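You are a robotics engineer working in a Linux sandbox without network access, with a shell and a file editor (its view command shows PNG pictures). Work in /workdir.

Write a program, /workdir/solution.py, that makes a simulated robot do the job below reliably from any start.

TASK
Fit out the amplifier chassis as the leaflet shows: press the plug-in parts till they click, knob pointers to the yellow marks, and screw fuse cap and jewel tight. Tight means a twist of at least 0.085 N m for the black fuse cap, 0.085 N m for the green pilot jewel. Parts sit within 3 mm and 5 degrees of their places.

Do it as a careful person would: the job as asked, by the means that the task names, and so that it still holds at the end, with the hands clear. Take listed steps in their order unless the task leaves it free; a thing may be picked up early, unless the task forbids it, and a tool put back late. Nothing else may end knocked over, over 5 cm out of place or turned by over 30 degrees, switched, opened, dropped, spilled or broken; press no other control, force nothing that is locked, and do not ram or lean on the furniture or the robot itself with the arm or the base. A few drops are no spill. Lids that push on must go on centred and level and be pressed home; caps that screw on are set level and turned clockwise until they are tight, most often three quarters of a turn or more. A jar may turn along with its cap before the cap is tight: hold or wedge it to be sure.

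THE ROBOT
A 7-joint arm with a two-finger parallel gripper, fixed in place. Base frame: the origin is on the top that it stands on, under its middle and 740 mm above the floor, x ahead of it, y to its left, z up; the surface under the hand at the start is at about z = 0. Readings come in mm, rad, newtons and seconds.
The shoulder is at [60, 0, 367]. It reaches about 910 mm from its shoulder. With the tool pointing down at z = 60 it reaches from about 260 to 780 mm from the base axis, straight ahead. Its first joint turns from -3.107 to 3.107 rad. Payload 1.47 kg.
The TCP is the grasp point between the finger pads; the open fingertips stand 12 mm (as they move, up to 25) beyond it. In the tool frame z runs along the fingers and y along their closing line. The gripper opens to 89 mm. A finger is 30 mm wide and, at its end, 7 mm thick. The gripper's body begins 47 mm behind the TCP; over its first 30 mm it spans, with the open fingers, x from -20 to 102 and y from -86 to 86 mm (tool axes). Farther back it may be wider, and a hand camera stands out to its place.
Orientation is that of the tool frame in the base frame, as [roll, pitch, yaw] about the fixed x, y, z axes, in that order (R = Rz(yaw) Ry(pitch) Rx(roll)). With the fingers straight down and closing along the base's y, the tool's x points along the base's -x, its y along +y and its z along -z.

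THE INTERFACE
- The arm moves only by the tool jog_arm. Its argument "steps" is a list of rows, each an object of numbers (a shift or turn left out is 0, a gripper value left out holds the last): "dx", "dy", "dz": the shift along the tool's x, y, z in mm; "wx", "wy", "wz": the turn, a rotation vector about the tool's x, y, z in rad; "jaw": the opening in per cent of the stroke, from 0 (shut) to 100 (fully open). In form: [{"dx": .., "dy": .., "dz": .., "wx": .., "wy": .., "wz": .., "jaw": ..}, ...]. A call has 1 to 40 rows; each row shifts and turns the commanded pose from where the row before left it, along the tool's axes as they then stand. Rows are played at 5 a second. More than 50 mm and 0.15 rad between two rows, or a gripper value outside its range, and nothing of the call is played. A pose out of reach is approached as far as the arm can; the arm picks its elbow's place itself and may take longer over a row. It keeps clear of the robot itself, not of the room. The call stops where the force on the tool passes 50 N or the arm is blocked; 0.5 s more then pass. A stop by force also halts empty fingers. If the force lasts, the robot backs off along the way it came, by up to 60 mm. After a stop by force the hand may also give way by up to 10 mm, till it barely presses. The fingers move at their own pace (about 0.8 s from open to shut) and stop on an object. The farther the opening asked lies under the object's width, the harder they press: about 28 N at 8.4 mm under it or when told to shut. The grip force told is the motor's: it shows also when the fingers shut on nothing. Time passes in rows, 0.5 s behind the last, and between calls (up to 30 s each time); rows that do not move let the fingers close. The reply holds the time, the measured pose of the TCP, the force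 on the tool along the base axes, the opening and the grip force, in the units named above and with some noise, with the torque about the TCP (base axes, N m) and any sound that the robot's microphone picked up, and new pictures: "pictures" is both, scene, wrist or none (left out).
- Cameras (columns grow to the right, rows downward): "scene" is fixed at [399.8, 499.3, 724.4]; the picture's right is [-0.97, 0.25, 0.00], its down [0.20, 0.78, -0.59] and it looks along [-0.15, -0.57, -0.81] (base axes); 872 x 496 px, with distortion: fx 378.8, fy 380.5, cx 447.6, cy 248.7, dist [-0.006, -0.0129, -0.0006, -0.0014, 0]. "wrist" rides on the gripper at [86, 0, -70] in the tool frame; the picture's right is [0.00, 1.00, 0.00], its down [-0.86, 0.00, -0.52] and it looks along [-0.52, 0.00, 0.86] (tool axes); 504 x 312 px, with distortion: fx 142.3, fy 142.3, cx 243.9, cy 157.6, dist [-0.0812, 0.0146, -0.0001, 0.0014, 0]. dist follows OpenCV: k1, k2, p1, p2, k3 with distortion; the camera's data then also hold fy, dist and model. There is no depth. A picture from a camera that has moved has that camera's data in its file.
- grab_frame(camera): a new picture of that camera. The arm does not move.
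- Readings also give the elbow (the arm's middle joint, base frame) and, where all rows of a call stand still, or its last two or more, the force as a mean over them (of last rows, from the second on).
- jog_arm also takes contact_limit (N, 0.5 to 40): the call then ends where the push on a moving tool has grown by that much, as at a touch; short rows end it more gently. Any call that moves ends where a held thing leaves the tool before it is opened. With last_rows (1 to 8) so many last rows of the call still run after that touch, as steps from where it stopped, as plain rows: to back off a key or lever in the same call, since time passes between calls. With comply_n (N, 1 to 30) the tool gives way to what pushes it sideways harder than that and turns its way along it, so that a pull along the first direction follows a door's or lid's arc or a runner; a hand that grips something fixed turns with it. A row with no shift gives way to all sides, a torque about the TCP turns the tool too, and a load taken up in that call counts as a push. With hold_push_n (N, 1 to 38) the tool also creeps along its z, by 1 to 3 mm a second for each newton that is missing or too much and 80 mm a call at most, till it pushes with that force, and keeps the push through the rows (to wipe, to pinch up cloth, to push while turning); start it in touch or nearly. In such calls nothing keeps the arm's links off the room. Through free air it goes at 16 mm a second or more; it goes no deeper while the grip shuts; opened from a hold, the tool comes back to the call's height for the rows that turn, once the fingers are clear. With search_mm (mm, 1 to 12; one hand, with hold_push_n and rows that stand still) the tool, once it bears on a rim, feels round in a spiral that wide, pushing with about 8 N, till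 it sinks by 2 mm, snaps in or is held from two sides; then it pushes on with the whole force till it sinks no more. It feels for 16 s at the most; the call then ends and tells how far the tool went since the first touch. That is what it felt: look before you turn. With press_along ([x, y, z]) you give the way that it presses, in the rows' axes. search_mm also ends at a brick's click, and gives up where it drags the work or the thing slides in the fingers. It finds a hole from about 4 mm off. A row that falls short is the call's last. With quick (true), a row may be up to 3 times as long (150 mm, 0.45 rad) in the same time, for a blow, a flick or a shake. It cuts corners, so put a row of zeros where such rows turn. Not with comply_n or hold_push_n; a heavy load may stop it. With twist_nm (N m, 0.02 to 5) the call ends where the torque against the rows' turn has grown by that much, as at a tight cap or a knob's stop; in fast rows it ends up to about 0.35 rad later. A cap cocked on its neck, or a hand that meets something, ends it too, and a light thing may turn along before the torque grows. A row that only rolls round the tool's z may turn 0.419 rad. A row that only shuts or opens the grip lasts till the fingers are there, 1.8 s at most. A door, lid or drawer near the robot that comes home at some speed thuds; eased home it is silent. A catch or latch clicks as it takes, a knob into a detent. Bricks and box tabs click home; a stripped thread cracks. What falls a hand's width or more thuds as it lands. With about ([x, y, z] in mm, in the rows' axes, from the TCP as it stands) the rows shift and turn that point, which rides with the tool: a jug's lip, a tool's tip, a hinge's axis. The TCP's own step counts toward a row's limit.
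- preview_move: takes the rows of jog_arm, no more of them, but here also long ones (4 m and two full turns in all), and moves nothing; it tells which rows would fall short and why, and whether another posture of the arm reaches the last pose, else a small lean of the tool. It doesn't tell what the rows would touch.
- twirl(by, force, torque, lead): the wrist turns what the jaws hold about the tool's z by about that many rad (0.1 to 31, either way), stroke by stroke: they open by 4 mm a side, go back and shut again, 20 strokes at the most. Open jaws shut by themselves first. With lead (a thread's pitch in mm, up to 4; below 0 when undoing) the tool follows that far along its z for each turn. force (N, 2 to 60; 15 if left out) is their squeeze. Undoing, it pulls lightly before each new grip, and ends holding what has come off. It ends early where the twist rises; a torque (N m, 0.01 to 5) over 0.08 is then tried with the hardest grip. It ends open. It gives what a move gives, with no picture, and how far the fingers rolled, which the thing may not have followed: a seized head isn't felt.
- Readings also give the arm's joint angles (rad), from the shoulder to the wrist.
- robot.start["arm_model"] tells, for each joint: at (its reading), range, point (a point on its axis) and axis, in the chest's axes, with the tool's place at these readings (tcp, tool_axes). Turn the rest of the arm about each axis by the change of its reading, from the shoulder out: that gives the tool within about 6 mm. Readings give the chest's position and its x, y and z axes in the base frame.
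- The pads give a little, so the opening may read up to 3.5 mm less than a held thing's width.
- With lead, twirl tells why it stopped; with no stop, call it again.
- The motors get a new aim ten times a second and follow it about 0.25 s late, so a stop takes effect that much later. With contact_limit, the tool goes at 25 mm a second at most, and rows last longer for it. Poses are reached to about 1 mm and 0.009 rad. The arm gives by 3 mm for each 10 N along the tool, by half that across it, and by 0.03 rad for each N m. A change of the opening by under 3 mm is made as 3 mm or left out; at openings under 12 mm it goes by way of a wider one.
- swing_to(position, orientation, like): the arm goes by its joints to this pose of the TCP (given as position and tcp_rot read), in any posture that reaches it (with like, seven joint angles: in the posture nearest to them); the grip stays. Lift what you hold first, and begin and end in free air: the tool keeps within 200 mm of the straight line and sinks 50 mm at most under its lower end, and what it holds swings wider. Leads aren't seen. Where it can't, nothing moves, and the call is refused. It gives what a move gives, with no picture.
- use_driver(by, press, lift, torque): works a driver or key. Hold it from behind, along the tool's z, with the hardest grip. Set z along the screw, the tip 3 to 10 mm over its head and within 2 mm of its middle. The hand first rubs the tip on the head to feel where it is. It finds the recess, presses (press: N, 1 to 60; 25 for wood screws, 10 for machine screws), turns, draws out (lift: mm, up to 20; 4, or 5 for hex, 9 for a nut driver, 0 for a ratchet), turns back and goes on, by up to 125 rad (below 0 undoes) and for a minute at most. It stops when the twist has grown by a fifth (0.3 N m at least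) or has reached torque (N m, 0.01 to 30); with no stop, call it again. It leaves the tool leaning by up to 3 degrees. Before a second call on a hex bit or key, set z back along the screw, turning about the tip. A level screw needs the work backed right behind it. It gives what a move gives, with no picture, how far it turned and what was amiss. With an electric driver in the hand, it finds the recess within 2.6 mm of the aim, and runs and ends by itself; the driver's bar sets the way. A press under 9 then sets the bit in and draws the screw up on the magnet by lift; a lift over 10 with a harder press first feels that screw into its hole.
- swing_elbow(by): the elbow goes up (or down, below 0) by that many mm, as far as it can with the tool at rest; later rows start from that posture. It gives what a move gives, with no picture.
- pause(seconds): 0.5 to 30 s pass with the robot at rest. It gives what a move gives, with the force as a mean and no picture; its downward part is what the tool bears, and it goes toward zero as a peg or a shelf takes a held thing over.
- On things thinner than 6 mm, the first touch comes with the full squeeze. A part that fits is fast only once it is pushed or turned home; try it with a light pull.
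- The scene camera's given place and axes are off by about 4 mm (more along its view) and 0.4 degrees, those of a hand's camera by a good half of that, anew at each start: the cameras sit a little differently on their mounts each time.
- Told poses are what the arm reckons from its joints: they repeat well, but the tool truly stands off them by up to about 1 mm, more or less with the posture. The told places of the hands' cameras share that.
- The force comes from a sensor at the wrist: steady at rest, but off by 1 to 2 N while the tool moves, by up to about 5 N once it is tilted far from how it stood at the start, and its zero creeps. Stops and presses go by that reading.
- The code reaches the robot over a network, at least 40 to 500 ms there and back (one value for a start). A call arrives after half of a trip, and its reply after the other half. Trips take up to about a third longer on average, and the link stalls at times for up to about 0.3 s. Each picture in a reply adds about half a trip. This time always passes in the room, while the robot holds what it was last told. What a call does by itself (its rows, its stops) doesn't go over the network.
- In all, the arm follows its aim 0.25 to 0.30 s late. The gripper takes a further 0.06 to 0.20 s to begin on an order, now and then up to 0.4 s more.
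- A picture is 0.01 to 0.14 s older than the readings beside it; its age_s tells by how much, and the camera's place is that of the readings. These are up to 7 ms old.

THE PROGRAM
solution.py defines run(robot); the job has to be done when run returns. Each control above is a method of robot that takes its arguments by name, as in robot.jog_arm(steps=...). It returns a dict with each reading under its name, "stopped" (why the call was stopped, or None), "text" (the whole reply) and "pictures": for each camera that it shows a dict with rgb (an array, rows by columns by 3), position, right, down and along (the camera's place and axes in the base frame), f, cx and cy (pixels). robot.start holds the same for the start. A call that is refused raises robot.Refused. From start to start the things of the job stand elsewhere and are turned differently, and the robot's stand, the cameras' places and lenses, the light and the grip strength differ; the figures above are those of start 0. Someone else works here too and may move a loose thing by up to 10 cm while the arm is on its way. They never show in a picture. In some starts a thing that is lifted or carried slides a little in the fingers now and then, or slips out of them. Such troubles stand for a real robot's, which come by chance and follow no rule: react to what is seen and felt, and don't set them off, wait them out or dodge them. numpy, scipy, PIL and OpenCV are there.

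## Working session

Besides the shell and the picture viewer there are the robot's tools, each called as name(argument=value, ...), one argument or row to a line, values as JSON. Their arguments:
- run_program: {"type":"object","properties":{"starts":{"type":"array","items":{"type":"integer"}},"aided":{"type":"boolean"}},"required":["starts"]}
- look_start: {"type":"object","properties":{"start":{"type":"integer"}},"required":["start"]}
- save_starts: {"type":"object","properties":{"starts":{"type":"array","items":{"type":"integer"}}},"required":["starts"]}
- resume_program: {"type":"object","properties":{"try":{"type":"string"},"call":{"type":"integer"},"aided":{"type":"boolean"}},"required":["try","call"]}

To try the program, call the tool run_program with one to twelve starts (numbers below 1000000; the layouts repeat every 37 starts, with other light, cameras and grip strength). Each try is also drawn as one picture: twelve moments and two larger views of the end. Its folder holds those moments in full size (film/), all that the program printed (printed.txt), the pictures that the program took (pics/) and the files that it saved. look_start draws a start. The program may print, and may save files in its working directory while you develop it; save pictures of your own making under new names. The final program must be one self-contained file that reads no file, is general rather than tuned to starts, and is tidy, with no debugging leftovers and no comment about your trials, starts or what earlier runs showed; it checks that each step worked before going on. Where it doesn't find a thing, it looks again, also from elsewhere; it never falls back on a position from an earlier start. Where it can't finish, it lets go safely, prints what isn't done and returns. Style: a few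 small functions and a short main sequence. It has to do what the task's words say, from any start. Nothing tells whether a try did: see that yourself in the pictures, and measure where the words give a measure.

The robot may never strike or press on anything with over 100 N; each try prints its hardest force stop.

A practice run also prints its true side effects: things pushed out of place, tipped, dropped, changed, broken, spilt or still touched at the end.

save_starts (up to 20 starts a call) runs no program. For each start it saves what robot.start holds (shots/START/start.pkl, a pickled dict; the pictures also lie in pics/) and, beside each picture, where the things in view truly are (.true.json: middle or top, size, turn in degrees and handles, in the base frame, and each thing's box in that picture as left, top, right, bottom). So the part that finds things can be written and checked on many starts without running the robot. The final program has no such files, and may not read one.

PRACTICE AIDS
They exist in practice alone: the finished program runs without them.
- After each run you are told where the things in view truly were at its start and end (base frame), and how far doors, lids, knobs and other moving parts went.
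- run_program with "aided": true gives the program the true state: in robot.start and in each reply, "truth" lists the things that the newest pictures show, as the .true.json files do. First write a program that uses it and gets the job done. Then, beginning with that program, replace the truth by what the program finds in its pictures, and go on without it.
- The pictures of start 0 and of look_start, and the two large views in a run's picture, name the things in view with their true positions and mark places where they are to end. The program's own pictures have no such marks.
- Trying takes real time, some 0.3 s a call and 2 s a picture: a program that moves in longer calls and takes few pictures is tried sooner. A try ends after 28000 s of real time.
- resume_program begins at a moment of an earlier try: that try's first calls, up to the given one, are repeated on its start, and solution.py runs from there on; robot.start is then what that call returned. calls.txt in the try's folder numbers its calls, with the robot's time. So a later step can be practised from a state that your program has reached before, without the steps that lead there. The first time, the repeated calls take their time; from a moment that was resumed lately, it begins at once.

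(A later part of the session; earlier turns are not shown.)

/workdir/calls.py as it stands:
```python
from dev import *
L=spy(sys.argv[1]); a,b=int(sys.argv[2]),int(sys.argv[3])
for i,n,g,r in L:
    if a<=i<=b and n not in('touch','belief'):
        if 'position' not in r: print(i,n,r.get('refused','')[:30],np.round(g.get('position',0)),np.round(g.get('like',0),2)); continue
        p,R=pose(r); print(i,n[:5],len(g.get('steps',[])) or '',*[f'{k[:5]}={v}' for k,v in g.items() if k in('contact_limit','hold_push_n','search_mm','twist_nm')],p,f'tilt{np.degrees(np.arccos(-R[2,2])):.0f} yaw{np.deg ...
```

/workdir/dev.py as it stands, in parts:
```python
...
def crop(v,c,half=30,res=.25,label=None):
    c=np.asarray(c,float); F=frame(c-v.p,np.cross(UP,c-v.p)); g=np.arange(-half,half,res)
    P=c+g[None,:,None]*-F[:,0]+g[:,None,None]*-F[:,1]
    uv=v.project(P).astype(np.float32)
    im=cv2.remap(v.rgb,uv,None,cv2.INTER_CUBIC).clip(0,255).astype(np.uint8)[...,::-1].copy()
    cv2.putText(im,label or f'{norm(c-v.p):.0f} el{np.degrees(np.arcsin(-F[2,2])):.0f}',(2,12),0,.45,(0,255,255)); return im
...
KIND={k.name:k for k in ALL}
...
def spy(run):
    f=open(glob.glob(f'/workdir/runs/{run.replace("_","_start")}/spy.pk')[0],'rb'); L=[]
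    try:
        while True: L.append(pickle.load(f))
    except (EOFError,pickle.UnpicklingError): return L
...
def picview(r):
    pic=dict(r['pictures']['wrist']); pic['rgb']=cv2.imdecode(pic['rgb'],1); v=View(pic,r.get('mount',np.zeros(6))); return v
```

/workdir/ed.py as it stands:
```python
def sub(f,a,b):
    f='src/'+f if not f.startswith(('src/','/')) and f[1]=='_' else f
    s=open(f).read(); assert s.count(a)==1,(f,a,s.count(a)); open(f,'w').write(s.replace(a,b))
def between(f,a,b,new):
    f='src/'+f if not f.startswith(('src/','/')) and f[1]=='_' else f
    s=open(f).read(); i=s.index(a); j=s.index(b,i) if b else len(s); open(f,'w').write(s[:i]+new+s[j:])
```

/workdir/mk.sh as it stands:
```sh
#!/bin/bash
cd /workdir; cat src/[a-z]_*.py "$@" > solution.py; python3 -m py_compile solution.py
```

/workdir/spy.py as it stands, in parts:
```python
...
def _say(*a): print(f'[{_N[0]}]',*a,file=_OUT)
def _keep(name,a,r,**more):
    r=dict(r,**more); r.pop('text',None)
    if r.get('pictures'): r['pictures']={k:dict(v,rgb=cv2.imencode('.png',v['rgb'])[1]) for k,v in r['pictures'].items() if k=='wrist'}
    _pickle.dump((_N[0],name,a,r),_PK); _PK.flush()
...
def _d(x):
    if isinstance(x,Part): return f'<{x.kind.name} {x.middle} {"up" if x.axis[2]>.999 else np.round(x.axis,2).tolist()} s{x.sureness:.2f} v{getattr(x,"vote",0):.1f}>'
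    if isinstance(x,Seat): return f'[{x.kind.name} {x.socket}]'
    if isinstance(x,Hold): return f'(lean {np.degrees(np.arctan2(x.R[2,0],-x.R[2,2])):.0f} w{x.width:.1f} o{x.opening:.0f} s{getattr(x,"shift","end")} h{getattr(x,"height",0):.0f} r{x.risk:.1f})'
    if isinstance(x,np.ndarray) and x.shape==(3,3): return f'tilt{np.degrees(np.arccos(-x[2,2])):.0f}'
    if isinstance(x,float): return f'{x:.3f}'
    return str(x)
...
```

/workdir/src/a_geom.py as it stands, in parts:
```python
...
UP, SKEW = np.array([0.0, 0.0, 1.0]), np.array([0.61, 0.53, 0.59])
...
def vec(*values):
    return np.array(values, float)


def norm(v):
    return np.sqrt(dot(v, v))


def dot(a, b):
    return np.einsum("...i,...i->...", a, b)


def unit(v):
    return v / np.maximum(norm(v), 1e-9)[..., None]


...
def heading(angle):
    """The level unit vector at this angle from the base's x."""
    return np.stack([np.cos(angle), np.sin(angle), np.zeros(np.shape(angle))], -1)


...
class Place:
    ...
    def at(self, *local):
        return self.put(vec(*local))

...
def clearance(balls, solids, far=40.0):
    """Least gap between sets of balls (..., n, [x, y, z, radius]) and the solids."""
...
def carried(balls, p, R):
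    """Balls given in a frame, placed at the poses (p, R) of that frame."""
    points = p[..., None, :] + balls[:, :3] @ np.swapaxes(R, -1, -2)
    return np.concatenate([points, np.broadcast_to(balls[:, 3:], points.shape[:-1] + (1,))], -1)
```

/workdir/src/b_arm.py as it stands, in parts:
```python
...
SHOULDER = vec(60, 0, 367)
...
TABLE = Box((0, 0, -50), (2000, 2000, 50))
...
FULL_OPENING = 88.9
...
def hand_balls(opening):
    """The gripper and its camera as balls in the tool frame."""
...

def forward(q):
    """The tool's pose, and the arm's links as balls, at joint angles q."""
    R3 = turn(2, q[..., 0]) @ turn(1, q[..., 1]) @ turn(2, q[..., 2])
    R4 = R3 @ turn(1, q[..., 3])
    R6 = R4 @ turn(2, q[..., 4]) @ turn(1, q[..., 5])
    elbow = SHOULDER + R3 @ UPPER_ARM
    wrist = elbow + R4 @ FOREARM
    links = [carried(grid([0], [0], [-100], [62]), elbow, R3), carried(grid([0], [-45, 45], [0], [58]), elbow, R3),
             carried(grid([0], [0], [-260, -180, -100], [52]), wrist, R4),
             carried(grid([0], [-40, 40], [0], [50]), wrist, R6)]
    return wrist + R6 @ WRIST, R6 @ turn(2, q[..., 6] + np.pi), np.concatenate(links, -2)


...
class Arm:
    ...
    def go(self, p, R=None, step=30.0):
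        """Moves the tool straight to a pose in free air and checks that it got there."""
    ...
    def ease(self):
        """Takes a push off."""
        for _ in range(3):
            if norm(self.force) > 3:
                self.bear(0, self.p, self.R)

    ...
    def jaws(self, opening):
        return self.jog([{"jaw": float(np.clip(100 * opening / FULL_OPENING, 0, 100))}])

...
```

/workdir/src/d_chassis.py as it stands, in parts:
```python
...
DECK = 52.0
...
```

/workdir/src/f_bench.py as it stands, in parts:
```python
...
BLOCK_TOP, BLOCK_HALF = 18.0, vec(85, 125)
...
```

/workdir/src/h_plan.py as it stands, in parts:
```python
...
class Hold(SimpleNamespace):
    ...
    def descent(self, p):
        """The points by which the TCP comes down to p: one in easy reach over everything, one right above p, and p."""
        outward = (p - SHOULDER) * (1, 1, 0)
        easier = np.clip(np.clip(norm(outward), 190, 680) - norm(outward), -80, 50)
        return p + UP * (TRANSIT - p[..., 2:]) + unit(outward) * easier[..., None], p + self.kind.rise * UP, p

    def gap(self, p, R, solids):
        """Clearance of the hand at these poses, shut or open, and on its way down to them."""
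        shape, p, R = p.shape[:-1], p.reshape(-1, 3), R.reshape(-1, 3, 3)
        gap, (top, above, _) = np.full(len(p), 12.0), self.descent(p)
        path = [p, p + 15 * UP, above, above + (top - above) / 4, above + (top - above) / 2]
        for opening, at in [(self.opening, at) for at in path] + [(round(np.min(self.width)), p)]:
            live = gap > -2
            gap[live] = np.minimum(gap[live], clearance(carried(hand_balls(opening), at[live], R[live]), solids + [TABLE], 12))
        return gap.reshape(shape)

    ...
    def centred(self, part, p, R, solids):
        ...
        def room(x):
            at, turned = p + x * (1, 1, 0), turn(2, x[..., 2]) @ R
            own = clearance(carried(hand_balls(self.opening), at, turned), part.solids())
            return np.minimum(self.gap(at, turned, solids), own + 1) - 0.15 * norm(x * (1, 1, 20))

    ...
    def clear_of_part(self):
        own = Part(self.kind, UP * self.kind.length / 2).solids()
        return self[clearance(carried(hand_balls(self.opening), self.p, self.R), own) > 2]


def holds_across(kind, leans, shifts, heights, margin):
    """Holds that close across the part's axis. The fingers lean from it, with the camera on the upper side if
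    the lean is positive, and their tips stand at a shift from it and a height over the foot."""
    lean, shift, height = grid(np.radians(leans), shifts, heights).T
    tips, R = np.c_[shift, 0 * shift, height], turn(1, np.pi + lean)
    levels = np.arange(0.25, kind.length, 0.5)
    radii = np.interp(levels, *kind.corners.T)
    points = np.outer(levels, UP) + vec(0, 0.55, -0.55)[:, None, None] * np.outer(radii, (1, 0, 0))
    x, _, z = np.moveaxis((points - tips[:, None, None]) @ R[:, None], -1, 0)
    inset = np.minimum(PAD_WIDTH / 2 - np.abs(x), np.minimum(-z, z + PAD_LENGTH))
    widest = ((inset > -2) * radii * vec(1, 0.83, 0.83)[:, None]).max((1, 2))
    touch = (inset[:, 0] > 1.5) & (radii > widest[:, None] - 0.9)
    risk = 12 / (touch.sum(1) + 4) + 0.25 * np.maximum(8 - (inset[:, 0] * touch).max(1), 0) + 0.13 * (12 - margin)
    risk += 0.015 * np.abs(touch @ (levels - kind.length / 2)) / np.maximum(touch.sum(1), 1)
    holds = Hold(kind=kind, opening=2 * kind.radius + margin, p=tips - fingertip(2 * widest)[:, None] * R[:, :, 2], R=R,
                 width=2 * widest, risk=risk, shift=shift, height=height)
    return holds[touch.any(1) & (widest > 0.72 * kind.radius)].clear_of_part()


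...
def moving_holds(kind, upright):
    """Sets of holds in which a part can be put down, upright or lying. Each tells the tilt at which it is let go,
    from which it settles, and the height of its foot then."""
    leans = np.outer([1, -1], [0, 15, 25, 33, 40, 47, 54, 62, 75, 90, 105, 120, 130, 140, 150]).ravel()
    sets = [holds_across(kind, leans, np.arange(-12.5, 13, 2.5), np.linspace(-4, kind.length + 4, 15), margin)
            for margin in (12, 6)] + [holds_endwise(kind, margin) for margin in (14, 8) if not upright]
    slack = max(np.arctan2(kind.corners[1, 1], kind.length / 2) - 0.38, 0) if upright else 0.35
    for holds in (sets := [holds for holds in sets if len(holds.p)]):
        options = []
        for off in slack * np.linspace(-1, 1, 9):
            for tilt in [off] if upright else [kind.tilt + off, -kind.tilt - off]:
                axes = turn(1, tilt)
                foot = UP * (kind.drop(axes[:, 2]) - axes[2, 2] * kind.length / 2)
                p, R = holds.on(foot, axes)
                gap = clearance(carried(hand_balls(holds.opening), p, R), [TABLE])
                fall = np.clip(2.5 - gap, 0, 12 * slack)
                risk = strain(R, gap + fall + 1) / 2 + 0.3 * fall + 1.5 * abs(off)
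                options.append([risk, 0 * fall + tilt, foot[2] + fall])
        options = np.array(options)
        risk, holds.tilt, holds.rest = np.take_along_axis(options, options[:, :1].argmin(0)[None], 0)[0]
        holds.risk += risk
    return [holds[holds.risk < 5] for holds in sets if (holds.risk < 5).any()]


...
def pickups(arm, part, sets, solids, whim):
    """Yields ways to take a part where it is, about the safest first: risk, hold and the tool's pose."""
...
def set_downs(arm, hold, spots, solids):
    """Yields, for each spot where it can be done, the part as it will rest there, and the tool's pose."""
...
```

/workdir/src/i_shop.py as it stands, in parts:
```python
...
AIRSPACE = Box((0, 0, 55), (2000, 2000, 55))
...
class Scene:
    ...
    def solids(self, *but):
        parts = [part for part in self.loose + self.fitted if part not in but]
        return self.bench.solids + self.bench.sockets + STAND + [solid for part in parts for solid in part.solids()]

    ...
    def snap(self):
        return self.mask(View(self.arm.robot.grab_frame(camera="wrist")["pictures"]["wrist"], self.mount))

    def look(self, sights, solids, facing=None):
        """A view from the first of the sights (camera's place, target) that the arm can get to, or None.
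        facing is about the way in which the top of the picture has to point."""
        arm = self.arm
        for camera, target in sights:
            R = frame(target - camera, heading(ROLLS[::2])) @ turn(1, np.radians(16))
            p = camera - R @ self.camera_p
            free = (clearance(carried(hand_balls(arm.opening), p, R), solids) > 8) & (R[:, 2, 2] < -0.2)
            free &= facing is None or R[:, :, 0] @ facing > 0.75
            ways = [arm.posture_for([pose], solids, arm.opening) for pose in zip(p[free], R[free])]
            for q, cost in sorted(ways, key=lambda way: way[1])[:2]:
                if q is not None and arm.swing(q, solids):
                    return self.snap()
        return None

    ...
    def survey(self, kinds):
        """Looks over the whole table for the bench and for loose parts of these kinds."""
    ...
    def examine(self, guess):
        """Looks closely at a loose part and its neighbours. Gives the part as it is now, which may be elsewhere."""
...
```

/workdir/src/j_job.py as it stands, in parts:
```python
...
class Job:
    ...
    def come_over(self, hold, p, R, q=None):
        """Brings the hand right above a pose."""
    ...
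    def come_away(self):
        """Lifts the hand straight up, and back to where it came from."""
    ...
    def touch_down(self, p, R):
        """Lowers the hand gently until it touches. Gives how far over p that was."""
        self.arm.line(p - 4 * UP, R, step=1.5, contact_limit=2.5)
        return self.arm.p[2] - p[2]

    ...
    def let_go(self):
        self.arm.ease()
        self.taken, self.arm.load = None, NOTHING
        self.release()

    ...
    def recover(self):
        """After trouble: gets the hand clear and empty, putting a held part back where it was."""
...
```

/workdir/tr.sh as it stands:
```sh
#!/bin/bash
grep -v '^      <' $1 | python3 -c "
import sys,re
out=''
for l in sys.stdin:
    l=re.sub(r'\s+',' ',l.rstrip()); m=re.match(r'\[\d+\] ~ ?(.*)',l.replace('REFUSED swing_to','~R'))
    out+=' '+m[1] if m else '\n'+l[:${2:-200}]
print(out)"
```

```bash
cd /workdir; for s in 100 101 102 103 104 107 109 110 111; do echo "== $s: $(grep placed runs/032_start$s/trace.txt | sed 's/.*<\(....\)[^[]*\[[^]]*\] \(.\).*/\1:\2/' | tr '\n' ' ')"; done; ./tr.sh runs/032_start101/trace.txt | sed -n 2,9p | cut -c1-200; grep -A20 survey runs/032_start104/trace.txt | head -21 | cut -c1-90 | paste - - ; python3 calls.py 032_101 56 70 | cut -c1-220
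```

```text
== 100: link:[ jewe:u outp:[ outp:u capa:u scre:u scre:u prea:u knob:u knob:[ 
== 101: fuse:[ jewe:u outp:u outp:u capa:u capa:[ scre:u prea:u knob:[ knob:u 
== 102: link:[ jewe:[ outp:[ outp:u capa:u capa:u scre:u prea:u knob:[ knob:[ 
== 103: link:u fuse:[ outp:u outp:u 
== 104: link:[ jewe:[ outp:u outp:u capa:[ capa:[ scre:u prea:u knob:[ knob:u 
== 107: link:[ fuse:u jewe:u outp:u outp:u capa:u capa:[ prea:u knob:[ knob:u 
== 109: link:[ fuse:u 
== 110: link:[ jewe:u outp:u outp:u capa:u capa:u scre:u prea:[ knob:[ knob:u 
== 111: link:u jewe:[ outp:[ outp:u capa:u capa:u prea:u knob:u knob:u 
[52] survey [269.401, 180.505, 4.708] [0.86, 0.93, 0.51] 20
[52] take <link plug [257.1 -72.3 23.5] up s0.75 v2.3> (lean -15 w24.0 o36 s-5.0 h15 r1.6) [262.1 -82.6 49.9] tilt15 retreat
[64] !! there is no free way for the arm
[65] put <link plug [257.1 -72.3 23.5] up s0.75 v2.3> (lean -15 w24.0 o36 s-5.0 h15 r1.6) [262.1 -82.6 49.9] tilt15 T0.6
[71] take <fuse [197. -71.9 21. ] up s0.35 v0.6> (lean -15 w6.4 o18 s-5.0 h22 r1.9) [202. -82.2 50.6] tilt15 T-0.9
[85] placed <fuse [ 167.4 -310.4 3.2] [-0.87, -0.5, 0.0] s1.00 v0.0>
[88] take <jewel [ 196.8 -186.4 32.5] up s0.75 v2.1> (lean -0 w24.8 o37 s-2.5 h9 r0.7) [ 198.9 -187.8 52.1] tilt0 R R T-0.6
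[109] placed <jewel [ 61.5 535.7 14.5] up s1.00 v0.0>
[50] survey [317.859, -63.394, 3.928] [0.92, 0.91, 0.49] 20 	      <output valve [ 216.9 -318.2   52.5] up s0.55 v2.3> 
      <output valve [ 177.5 -358.7   52.5] up s0.53 v1.8> 	      <rectifier valve [ -17.6 -387.6   18.6] [0.99, -0.13, 0.07] s0.61 v1.8> 
      <capacitor [ 171.  -273.4   49. ] up s0.71 v2.2> 	      <capacitor [ 143.3 -395.8   49. ] up s0.68 v2.1> 
      <preamp valve [743.9 122.1  10.5] [0.14, 0.99, 0.0] s0.56 v1.5> 	      <preamp valve [571.7 121.7  40.5] up s0.49 v2.1> 
      <preamp valve [515.   36.2  10.5] [-0.57, 0.82, 0.0] s0.30 v2.2> 	      <screening can [613.6 -55.1  14.4] [0.99, -0.13, 0.0] s0.66 v2.0> 
      <screening can [549.8 -10.5  25.7] [-0.48, -0.78, -0.39] s0.61 v2.2> 	      <screening can [616.   76.2  50. ] up s0.71 v2.3> 
      <link plug [ 127.3 -231.3   23.5] up s0.73 v2.1> 	      <fuse [  83.7 -189.6   21. ] up s0.25 v0.6> 
      <fuse cap [  59.7 -440.5   10.3] [0.99, 0.16, 0.0] s0.55 v1.5> 	      <pilot bulb [  44.8 -230.8   18. ] up s0.17 v1.9> 
      <jewel [   5.4 -270.6   32.5] up s0.63 v1.8> 	      <knob [515.6 124.6  27.5] up s0.62 v2.2> 
      <knob [569.2 204.5  27.5] up s0.56 v2.0> 	      <knob [538.  300.9   9.5] up s0.59 v1.9> 
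      <knob [447.5 234.6   9.8] up s0.61 v1.6>	
56 jog_a 6 [261.9 -82.2  91.8] tilt15 yaw-64 F [0.3, 0.1, -0.2] op 35.5  
57 grab_frame  0 0
58 jog_a 6 conta=5 [261.9 -82.3  67.7] tilt15 yaw-64 F [0.1, 0.0, -0.3] op 35.5  
59 jog_a 9 conta=5 [262.4 -83.2  50.5] tilt15 yaw-64 F [0.4, 0.0, -0.4] op 35.5  
60 jog_a 1 [262.4 -83.1  50.5] tilt15 yaw-64 F [0.3, 0.1, -0.2] op 23.1  
61 jog_a 8 [261.9 -83.5  91. ] tilt15 yaw-64 F [0.2, 0.1, -0.5] op 23.1  
62 jog_a 6 [263.5 -82.5 235.6] tilt15 yaw-64 F [0.2, 0.1, -0.6] op 23.1  
63 jog_a 5 conta=10 [263.  -82.6 296.1] tilt15 yaw-64 F [0.3, 0.1, -0.8] op 23.1  
64 jog_a 4 [ 366.5 -124.4  339.3] tilt15 yaw-64 F [0.1, -0.2, -0.7] op 23.1  
65 jog_a 3 [ 366.  -124.   339.3] tilt15 yaw-64 F [0.2, 0.0, -0.6] op 23.1  
66 swing  [262.  -82.8 234.5] tilt15 yaw-64 F [0.2, 0.0, -0.6] op 23.1   [ 1.21 -0.75 -1.37  2.45  2.57 -1.1  -1.74] 
67 jog_a 6 [261.5 -81.6  92.1] tilt15 yaw-64 F [0.2, 0.2, -0.6] op 23.1  
68 jog_a 31 conta=2.5 [262.  -83.2  50.5] tilt15 yaw-64 F [0.2, 0.0, -0.1] op 23.1 stopped in row 30: the force on the tool changed by as much  
69 jog_a 1 [262.  -83.2  50.4] tilt15 yaw-64 F [0.2, 0.0, -0.4] op 36.0  
70 jog_a 8 [262.2 -83.   91.7] tilt15 yaw-64 F [0.2, 0.0, -0.8] op 36.0  
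```

```bash
cd /workdir; export OMP_NUM_THREADS=1 OPENBLAS_NUM_THREADS=1; cp -r src old/src7; python3 - <<'E'
from ed import *
sub('src/b_arm.py','''def forward(q):''','''def hand_clearance(opening, p, R, solids, far=40.0):
    """The gap between the hand and the solids at each of many poses."""
    return np.concatenate([clearance(carried(hand_balls(opening), p[i:i + 400], R[i:i + 400]), solids, far)
                           for i in range(0, len(p) + 1, 400)])


def forward(q):''')
sub('src/h_plan.py','clearance(carried(hand_balls(opening), at[live], R[live]), solids + [TABLE], 12))','hand_clearance(opening, at[live], R[live], solids + [TABLE], 12))')
sub('src/h_plan.py','own = clearance(carried(hand_balls(self.opening), at, turned), part.solids())','own = hand_clearance(self.opening, at, turned, part.solids())')
sub('src/h_plan.py','self[clearance(carried(hand_balls(self.opening), self.p, self.R), own) > 2]','self[hand_clearance(self.opening, self.p, self.R, own) > 2]')
sub('src/h_plan.py','gap = clearance(carried(hand_balls(holds.opening), p, R), [TABLE])','gap = hand_clearance(holds.opening, p, R, [TABLE])')
sub('src/i_shop.py','(clearance(carried(hand_balls(arm.opening), p, R), solids) > 8)','(hand_clearance(arm.opening, p, R, solids) > 8)')
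E
python3 mem.py | tail -13
```

```text
holds output valve True peak 148 kept 0 rss 240 0.9s
  pickups [1303, 1269] peak 19 kept 2 rss 240 7.7s
holds output valve False peak 148 kept 0 rss 247 1.5s
  pickups [2691, 2616] peak 20 kept 3 rss 247 7.8s
holds screening can True peak 102 kept 0 rss 227 0.9s
  pickups [1646, 1599] peak 6 kept 0 rss 227 0.3s
holds screening can False peak 102 kept 1 rss 224 2.0s
  pickups [3291, 3233, 1232, 432] peak 11 kept 1 rss 230 1.9s
holds knob True peak 31 kept 0 rss 257 0.6s
  pickups [1537, 1304] peak 18 kept 3 rss 257 6.9s
holds knob False peak 31 kept 0 rss 257 1.6s
  pickups [1992, 1820, 1638, 378] peak 13 kept 1 rss 257 3.8s
374
```

```bash
cd /workdir; export OMP_NUM_THREADS=1 OPENBLAS_NUM_THREADS=1; python3 - <<'E'
from ed import *
sub('src/h_plan.py','''    x, _, z = np.moveaxis((points - tips[:, None, None]) @ R[:, None], -1, 0)
''','''    x, z = (np.float32(np.tensordot(axis, points, (1, 2)) - dot(tips, axis)[:, None, None]) for axis in (R[..., 0], R[..., 2]))
''')
sub('src/h_plan.py','widest = ((inset > -2) * radii * vec(1, 0.83, 0.83)[:, None]).max((1, 2))','widest = (((inset > -2) * np.float32(radii)).max(2) * vec(1, 0.83, 0.83)).max(1)')
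E
python3 mem.py | tail -13 | grep -v pickups; python3 - <<'E'
from dev import *
ims=[]
for s in (100,101,102,104,107,110,111):
    L=spy(f'032_{s}'); done=[i for i,n,g,r in L if n=='done'][0]; V=[picview(r) for i,n,g,r in L if n=='grab_frame' and i>done]
    T=[t for i,n,g,r in L if n=='grab_frame' and i>done for t in r['truth']]
    for i,n,g,r in L:
        if n=='placed' and (r['axis'][2]<.9 or KIND[r['kind']].length<33):
            c=r['middle']; d=min([norm(vec(*t['centre'])-c) for t in T if t['name'].endswith(r['kind'])]+[999])
            if r['kind'] in('link plug','fuse','jewel'):
                v=min((v for v in V if unit(c-v.p)@v.R[:,2]>.8),key=lambda v:norm(v.p-c)); ims.append(crop(v,c,50,.5,f"{s} {r['kind'][:4]} {'up' if r['axis'][2]>.9 else 'lie'}"))
            else: print(s,r['kind'][:5],round(d),end='; ')
tile(ims,'v/a.png',8)
E
```

```text
holds output valve True peak 64 kept 0 rss 216 0.8s
holds output valve False peak 64 kept 0 rss 281 1.3s
holds screening can True peak 44 kept 0 rss 281 0.8s
holds screening can False peak 44 kept 1 rss 281 1.8s
holds knob True peak 13 kept 0 rss 281 0.6s
holds knob False peak 13 kept 0 rss 281 1.5s
281
100 outpu 2; 100 knob 1; 100 knob 5; 101 capac 2; 101 knob 2; 101 knob 6; 102 outpu 1; 102 knob 4; 102 knob 6; 104 capac 2; 104 capac 2; 104 knob 5; 104 knob 1; 107 capac 2; 107 knob 4; 107 knob 1; 110 pream 1; 110 knob 4; 110 knob 1; 111 outpu 1; 111 knob 2; 111 knob 2; 
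```

View /workdir/v/a.png

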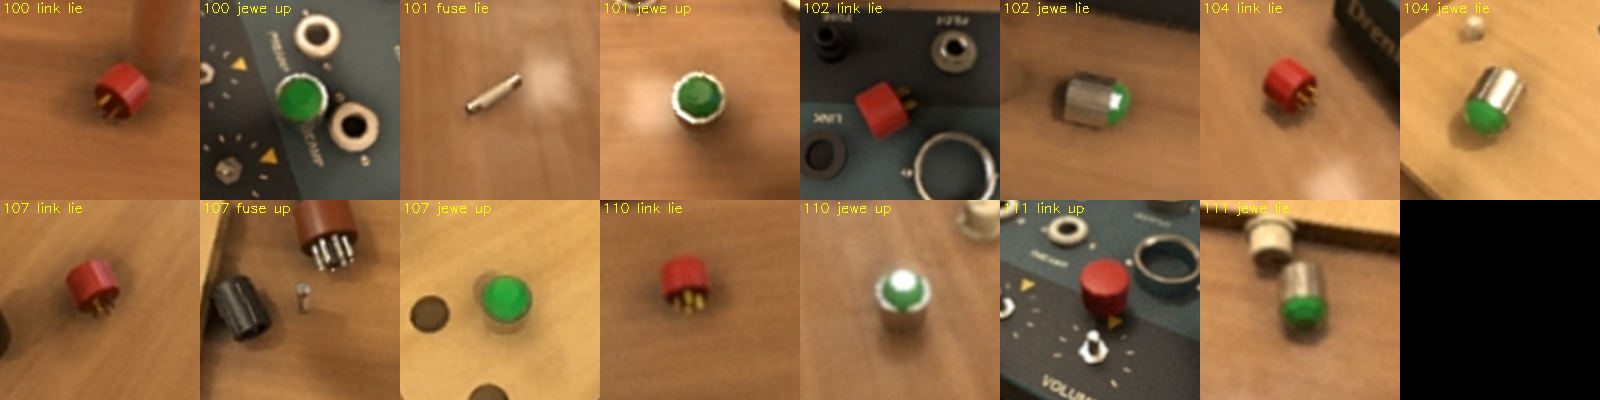

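```bash
cd /workdir; cat > cfg_collect.py <<'E'
_MINUTES=40
def _setup(job): pass
def run(robot):
    rng=np.random.default_rng(_S); job=Job(robot); sc=job.scene; arm=job.arm; job.survey(); b=sc.bench
    def shift(part,up):
        kind=part.kind; solids=sc.solids(part); u=rng.random(); small=kind.length<40
        if u<(.27 if small else .08): pts=b.chassis.put(np.c_[rng.uniform(-175,175,300),rng.uniform(-88,88,300),np.full(300,DECK)])
        elif u<(.42 if small else .2): pts=b.blocks[rng.integers(2)].put(np.c_[rng.uniform(-60,60,300),rng.uniform(-100,100,300),np.full(300,BLOCK_TOP)])
        else: pts=np.zeros((0,3))
        tab=b.chassis.put(np.c_[rng.uniform(-560,560,900),rng.uniform(-230,200,900),np.zeros(900)]); d=norm(tab-SHOULDER*(1,1,0))
        pts=np.r_[pts,tab[(d>280)&(d<650)]]; r=kind.radius if up else np.hypot(kind.radius,kind.length/2)
        others=[s for s in solids if s not in b.slabs and s is not b.body[0]]
        room=np.where(pts[:,2]>0,clearance(np.c_[pts+5*UP,0*pts[:,0]][:,None],others,99),clearance(np.c_[pts+5*UP,0*pts[:,0]][:,None],solids,99))
        ok=(room>r+(4 if small else 12))&(np.min([norm(pts-h[1]) for h in b.holes],0)>r+12)
        pts=pts[ok]; pts=np.r_[pts[pts[:,2]>0][:6],pts[pts[:,2]==0][:10]]; plan=None
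        for risk,hold,*take in itertools.islice(pickups(arm,part,moving_holds(kind,up),solids,lambda:rng.uniform(0,1)),4):
            for goal,*put in itertools.islice(set_downs(arm,hold,pts,solids),1): plan=hold,take,put,goal
            if plan: break
        if not plan: return _say('no plan',kind.name,up)
        hold,take,put,goal=plan
        job.take(part,hold,*take); job.come_over(hold,*put); job.touch_down(*put); job.let_go(); sc.loose.append(goal); _say('placed',_d(goal)); _keep('placed',{},dict(kind=kind.name,old=part.middle,middle=goal.middle,axis=goal.axis))
        arm.ease(); arm.go(vec(*arm.p[:2],hold.descent(put[0])[1][2]),step=6); sc.snap(); job.come_away(); arm.jaws(FULL_OPENING)
        a0=rng.uniform(0,7) if up else np.arctan2(goal.axis[1],goal.axis[0])+rng.normal()*.4
        for k in range(2 if up else 3):
            az=a0+(0,np.pi,np.pi/2)[k]; S=[]
            for _ in range(6):
                e=np.radians(rng.uniform(42,75)); S.append((goal.middle+rng.uniform(150,215)*(np.cos(e)*heading(az+rng.normal()*.3)+np.sin(e)*UP),goal.middle+rng.normal(size=3)*12))
            sc.look(S,sc.solids()+[AIRSPACE])
        return goal
    job.scene.still_there=lambda part: sc.snap() and True
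    plan=[(k,True) for k in (RECTIFIER_VALVE,FUSE_CAP,LINK_PLUG,CARTRIDGE,BULB,JEWEL,CAN,CAN) if k in(FUSE_CAP,RECTIFIER_VALVE,CAN) or rng.random()<.7]
    plan+=[(k,False) for k in (LINK_PLUG,CARTRIDGE,BULB,JEWEL,FUSE_CAP,OUTPUT_VALVE,CAPACITOR)]; moved=[]
    for kind,up in plan:
        c=sorted([p for p in sc.loose if p.kind is kind and p.sureness>.08 and not(up and p in moved)],key=lambda p:-p.axis[2])
        if not c or not up and (c[0].axis[2]<.99 or kind.length>40 and rng.random()<.4): continue
        try: moved.append(shift(c[0] if c[0].axis[2]>.99 else sc.examine(c[0]),up))
        except Trouble as t:
            _say('!!',t)
            try: job.recover()
            except Trouble: break
    _keep('done',{},{}); job.survey()
E
cp cfg_collect.py cfg.py; ./mk.sh spy.py
```

```text
(no output)
```

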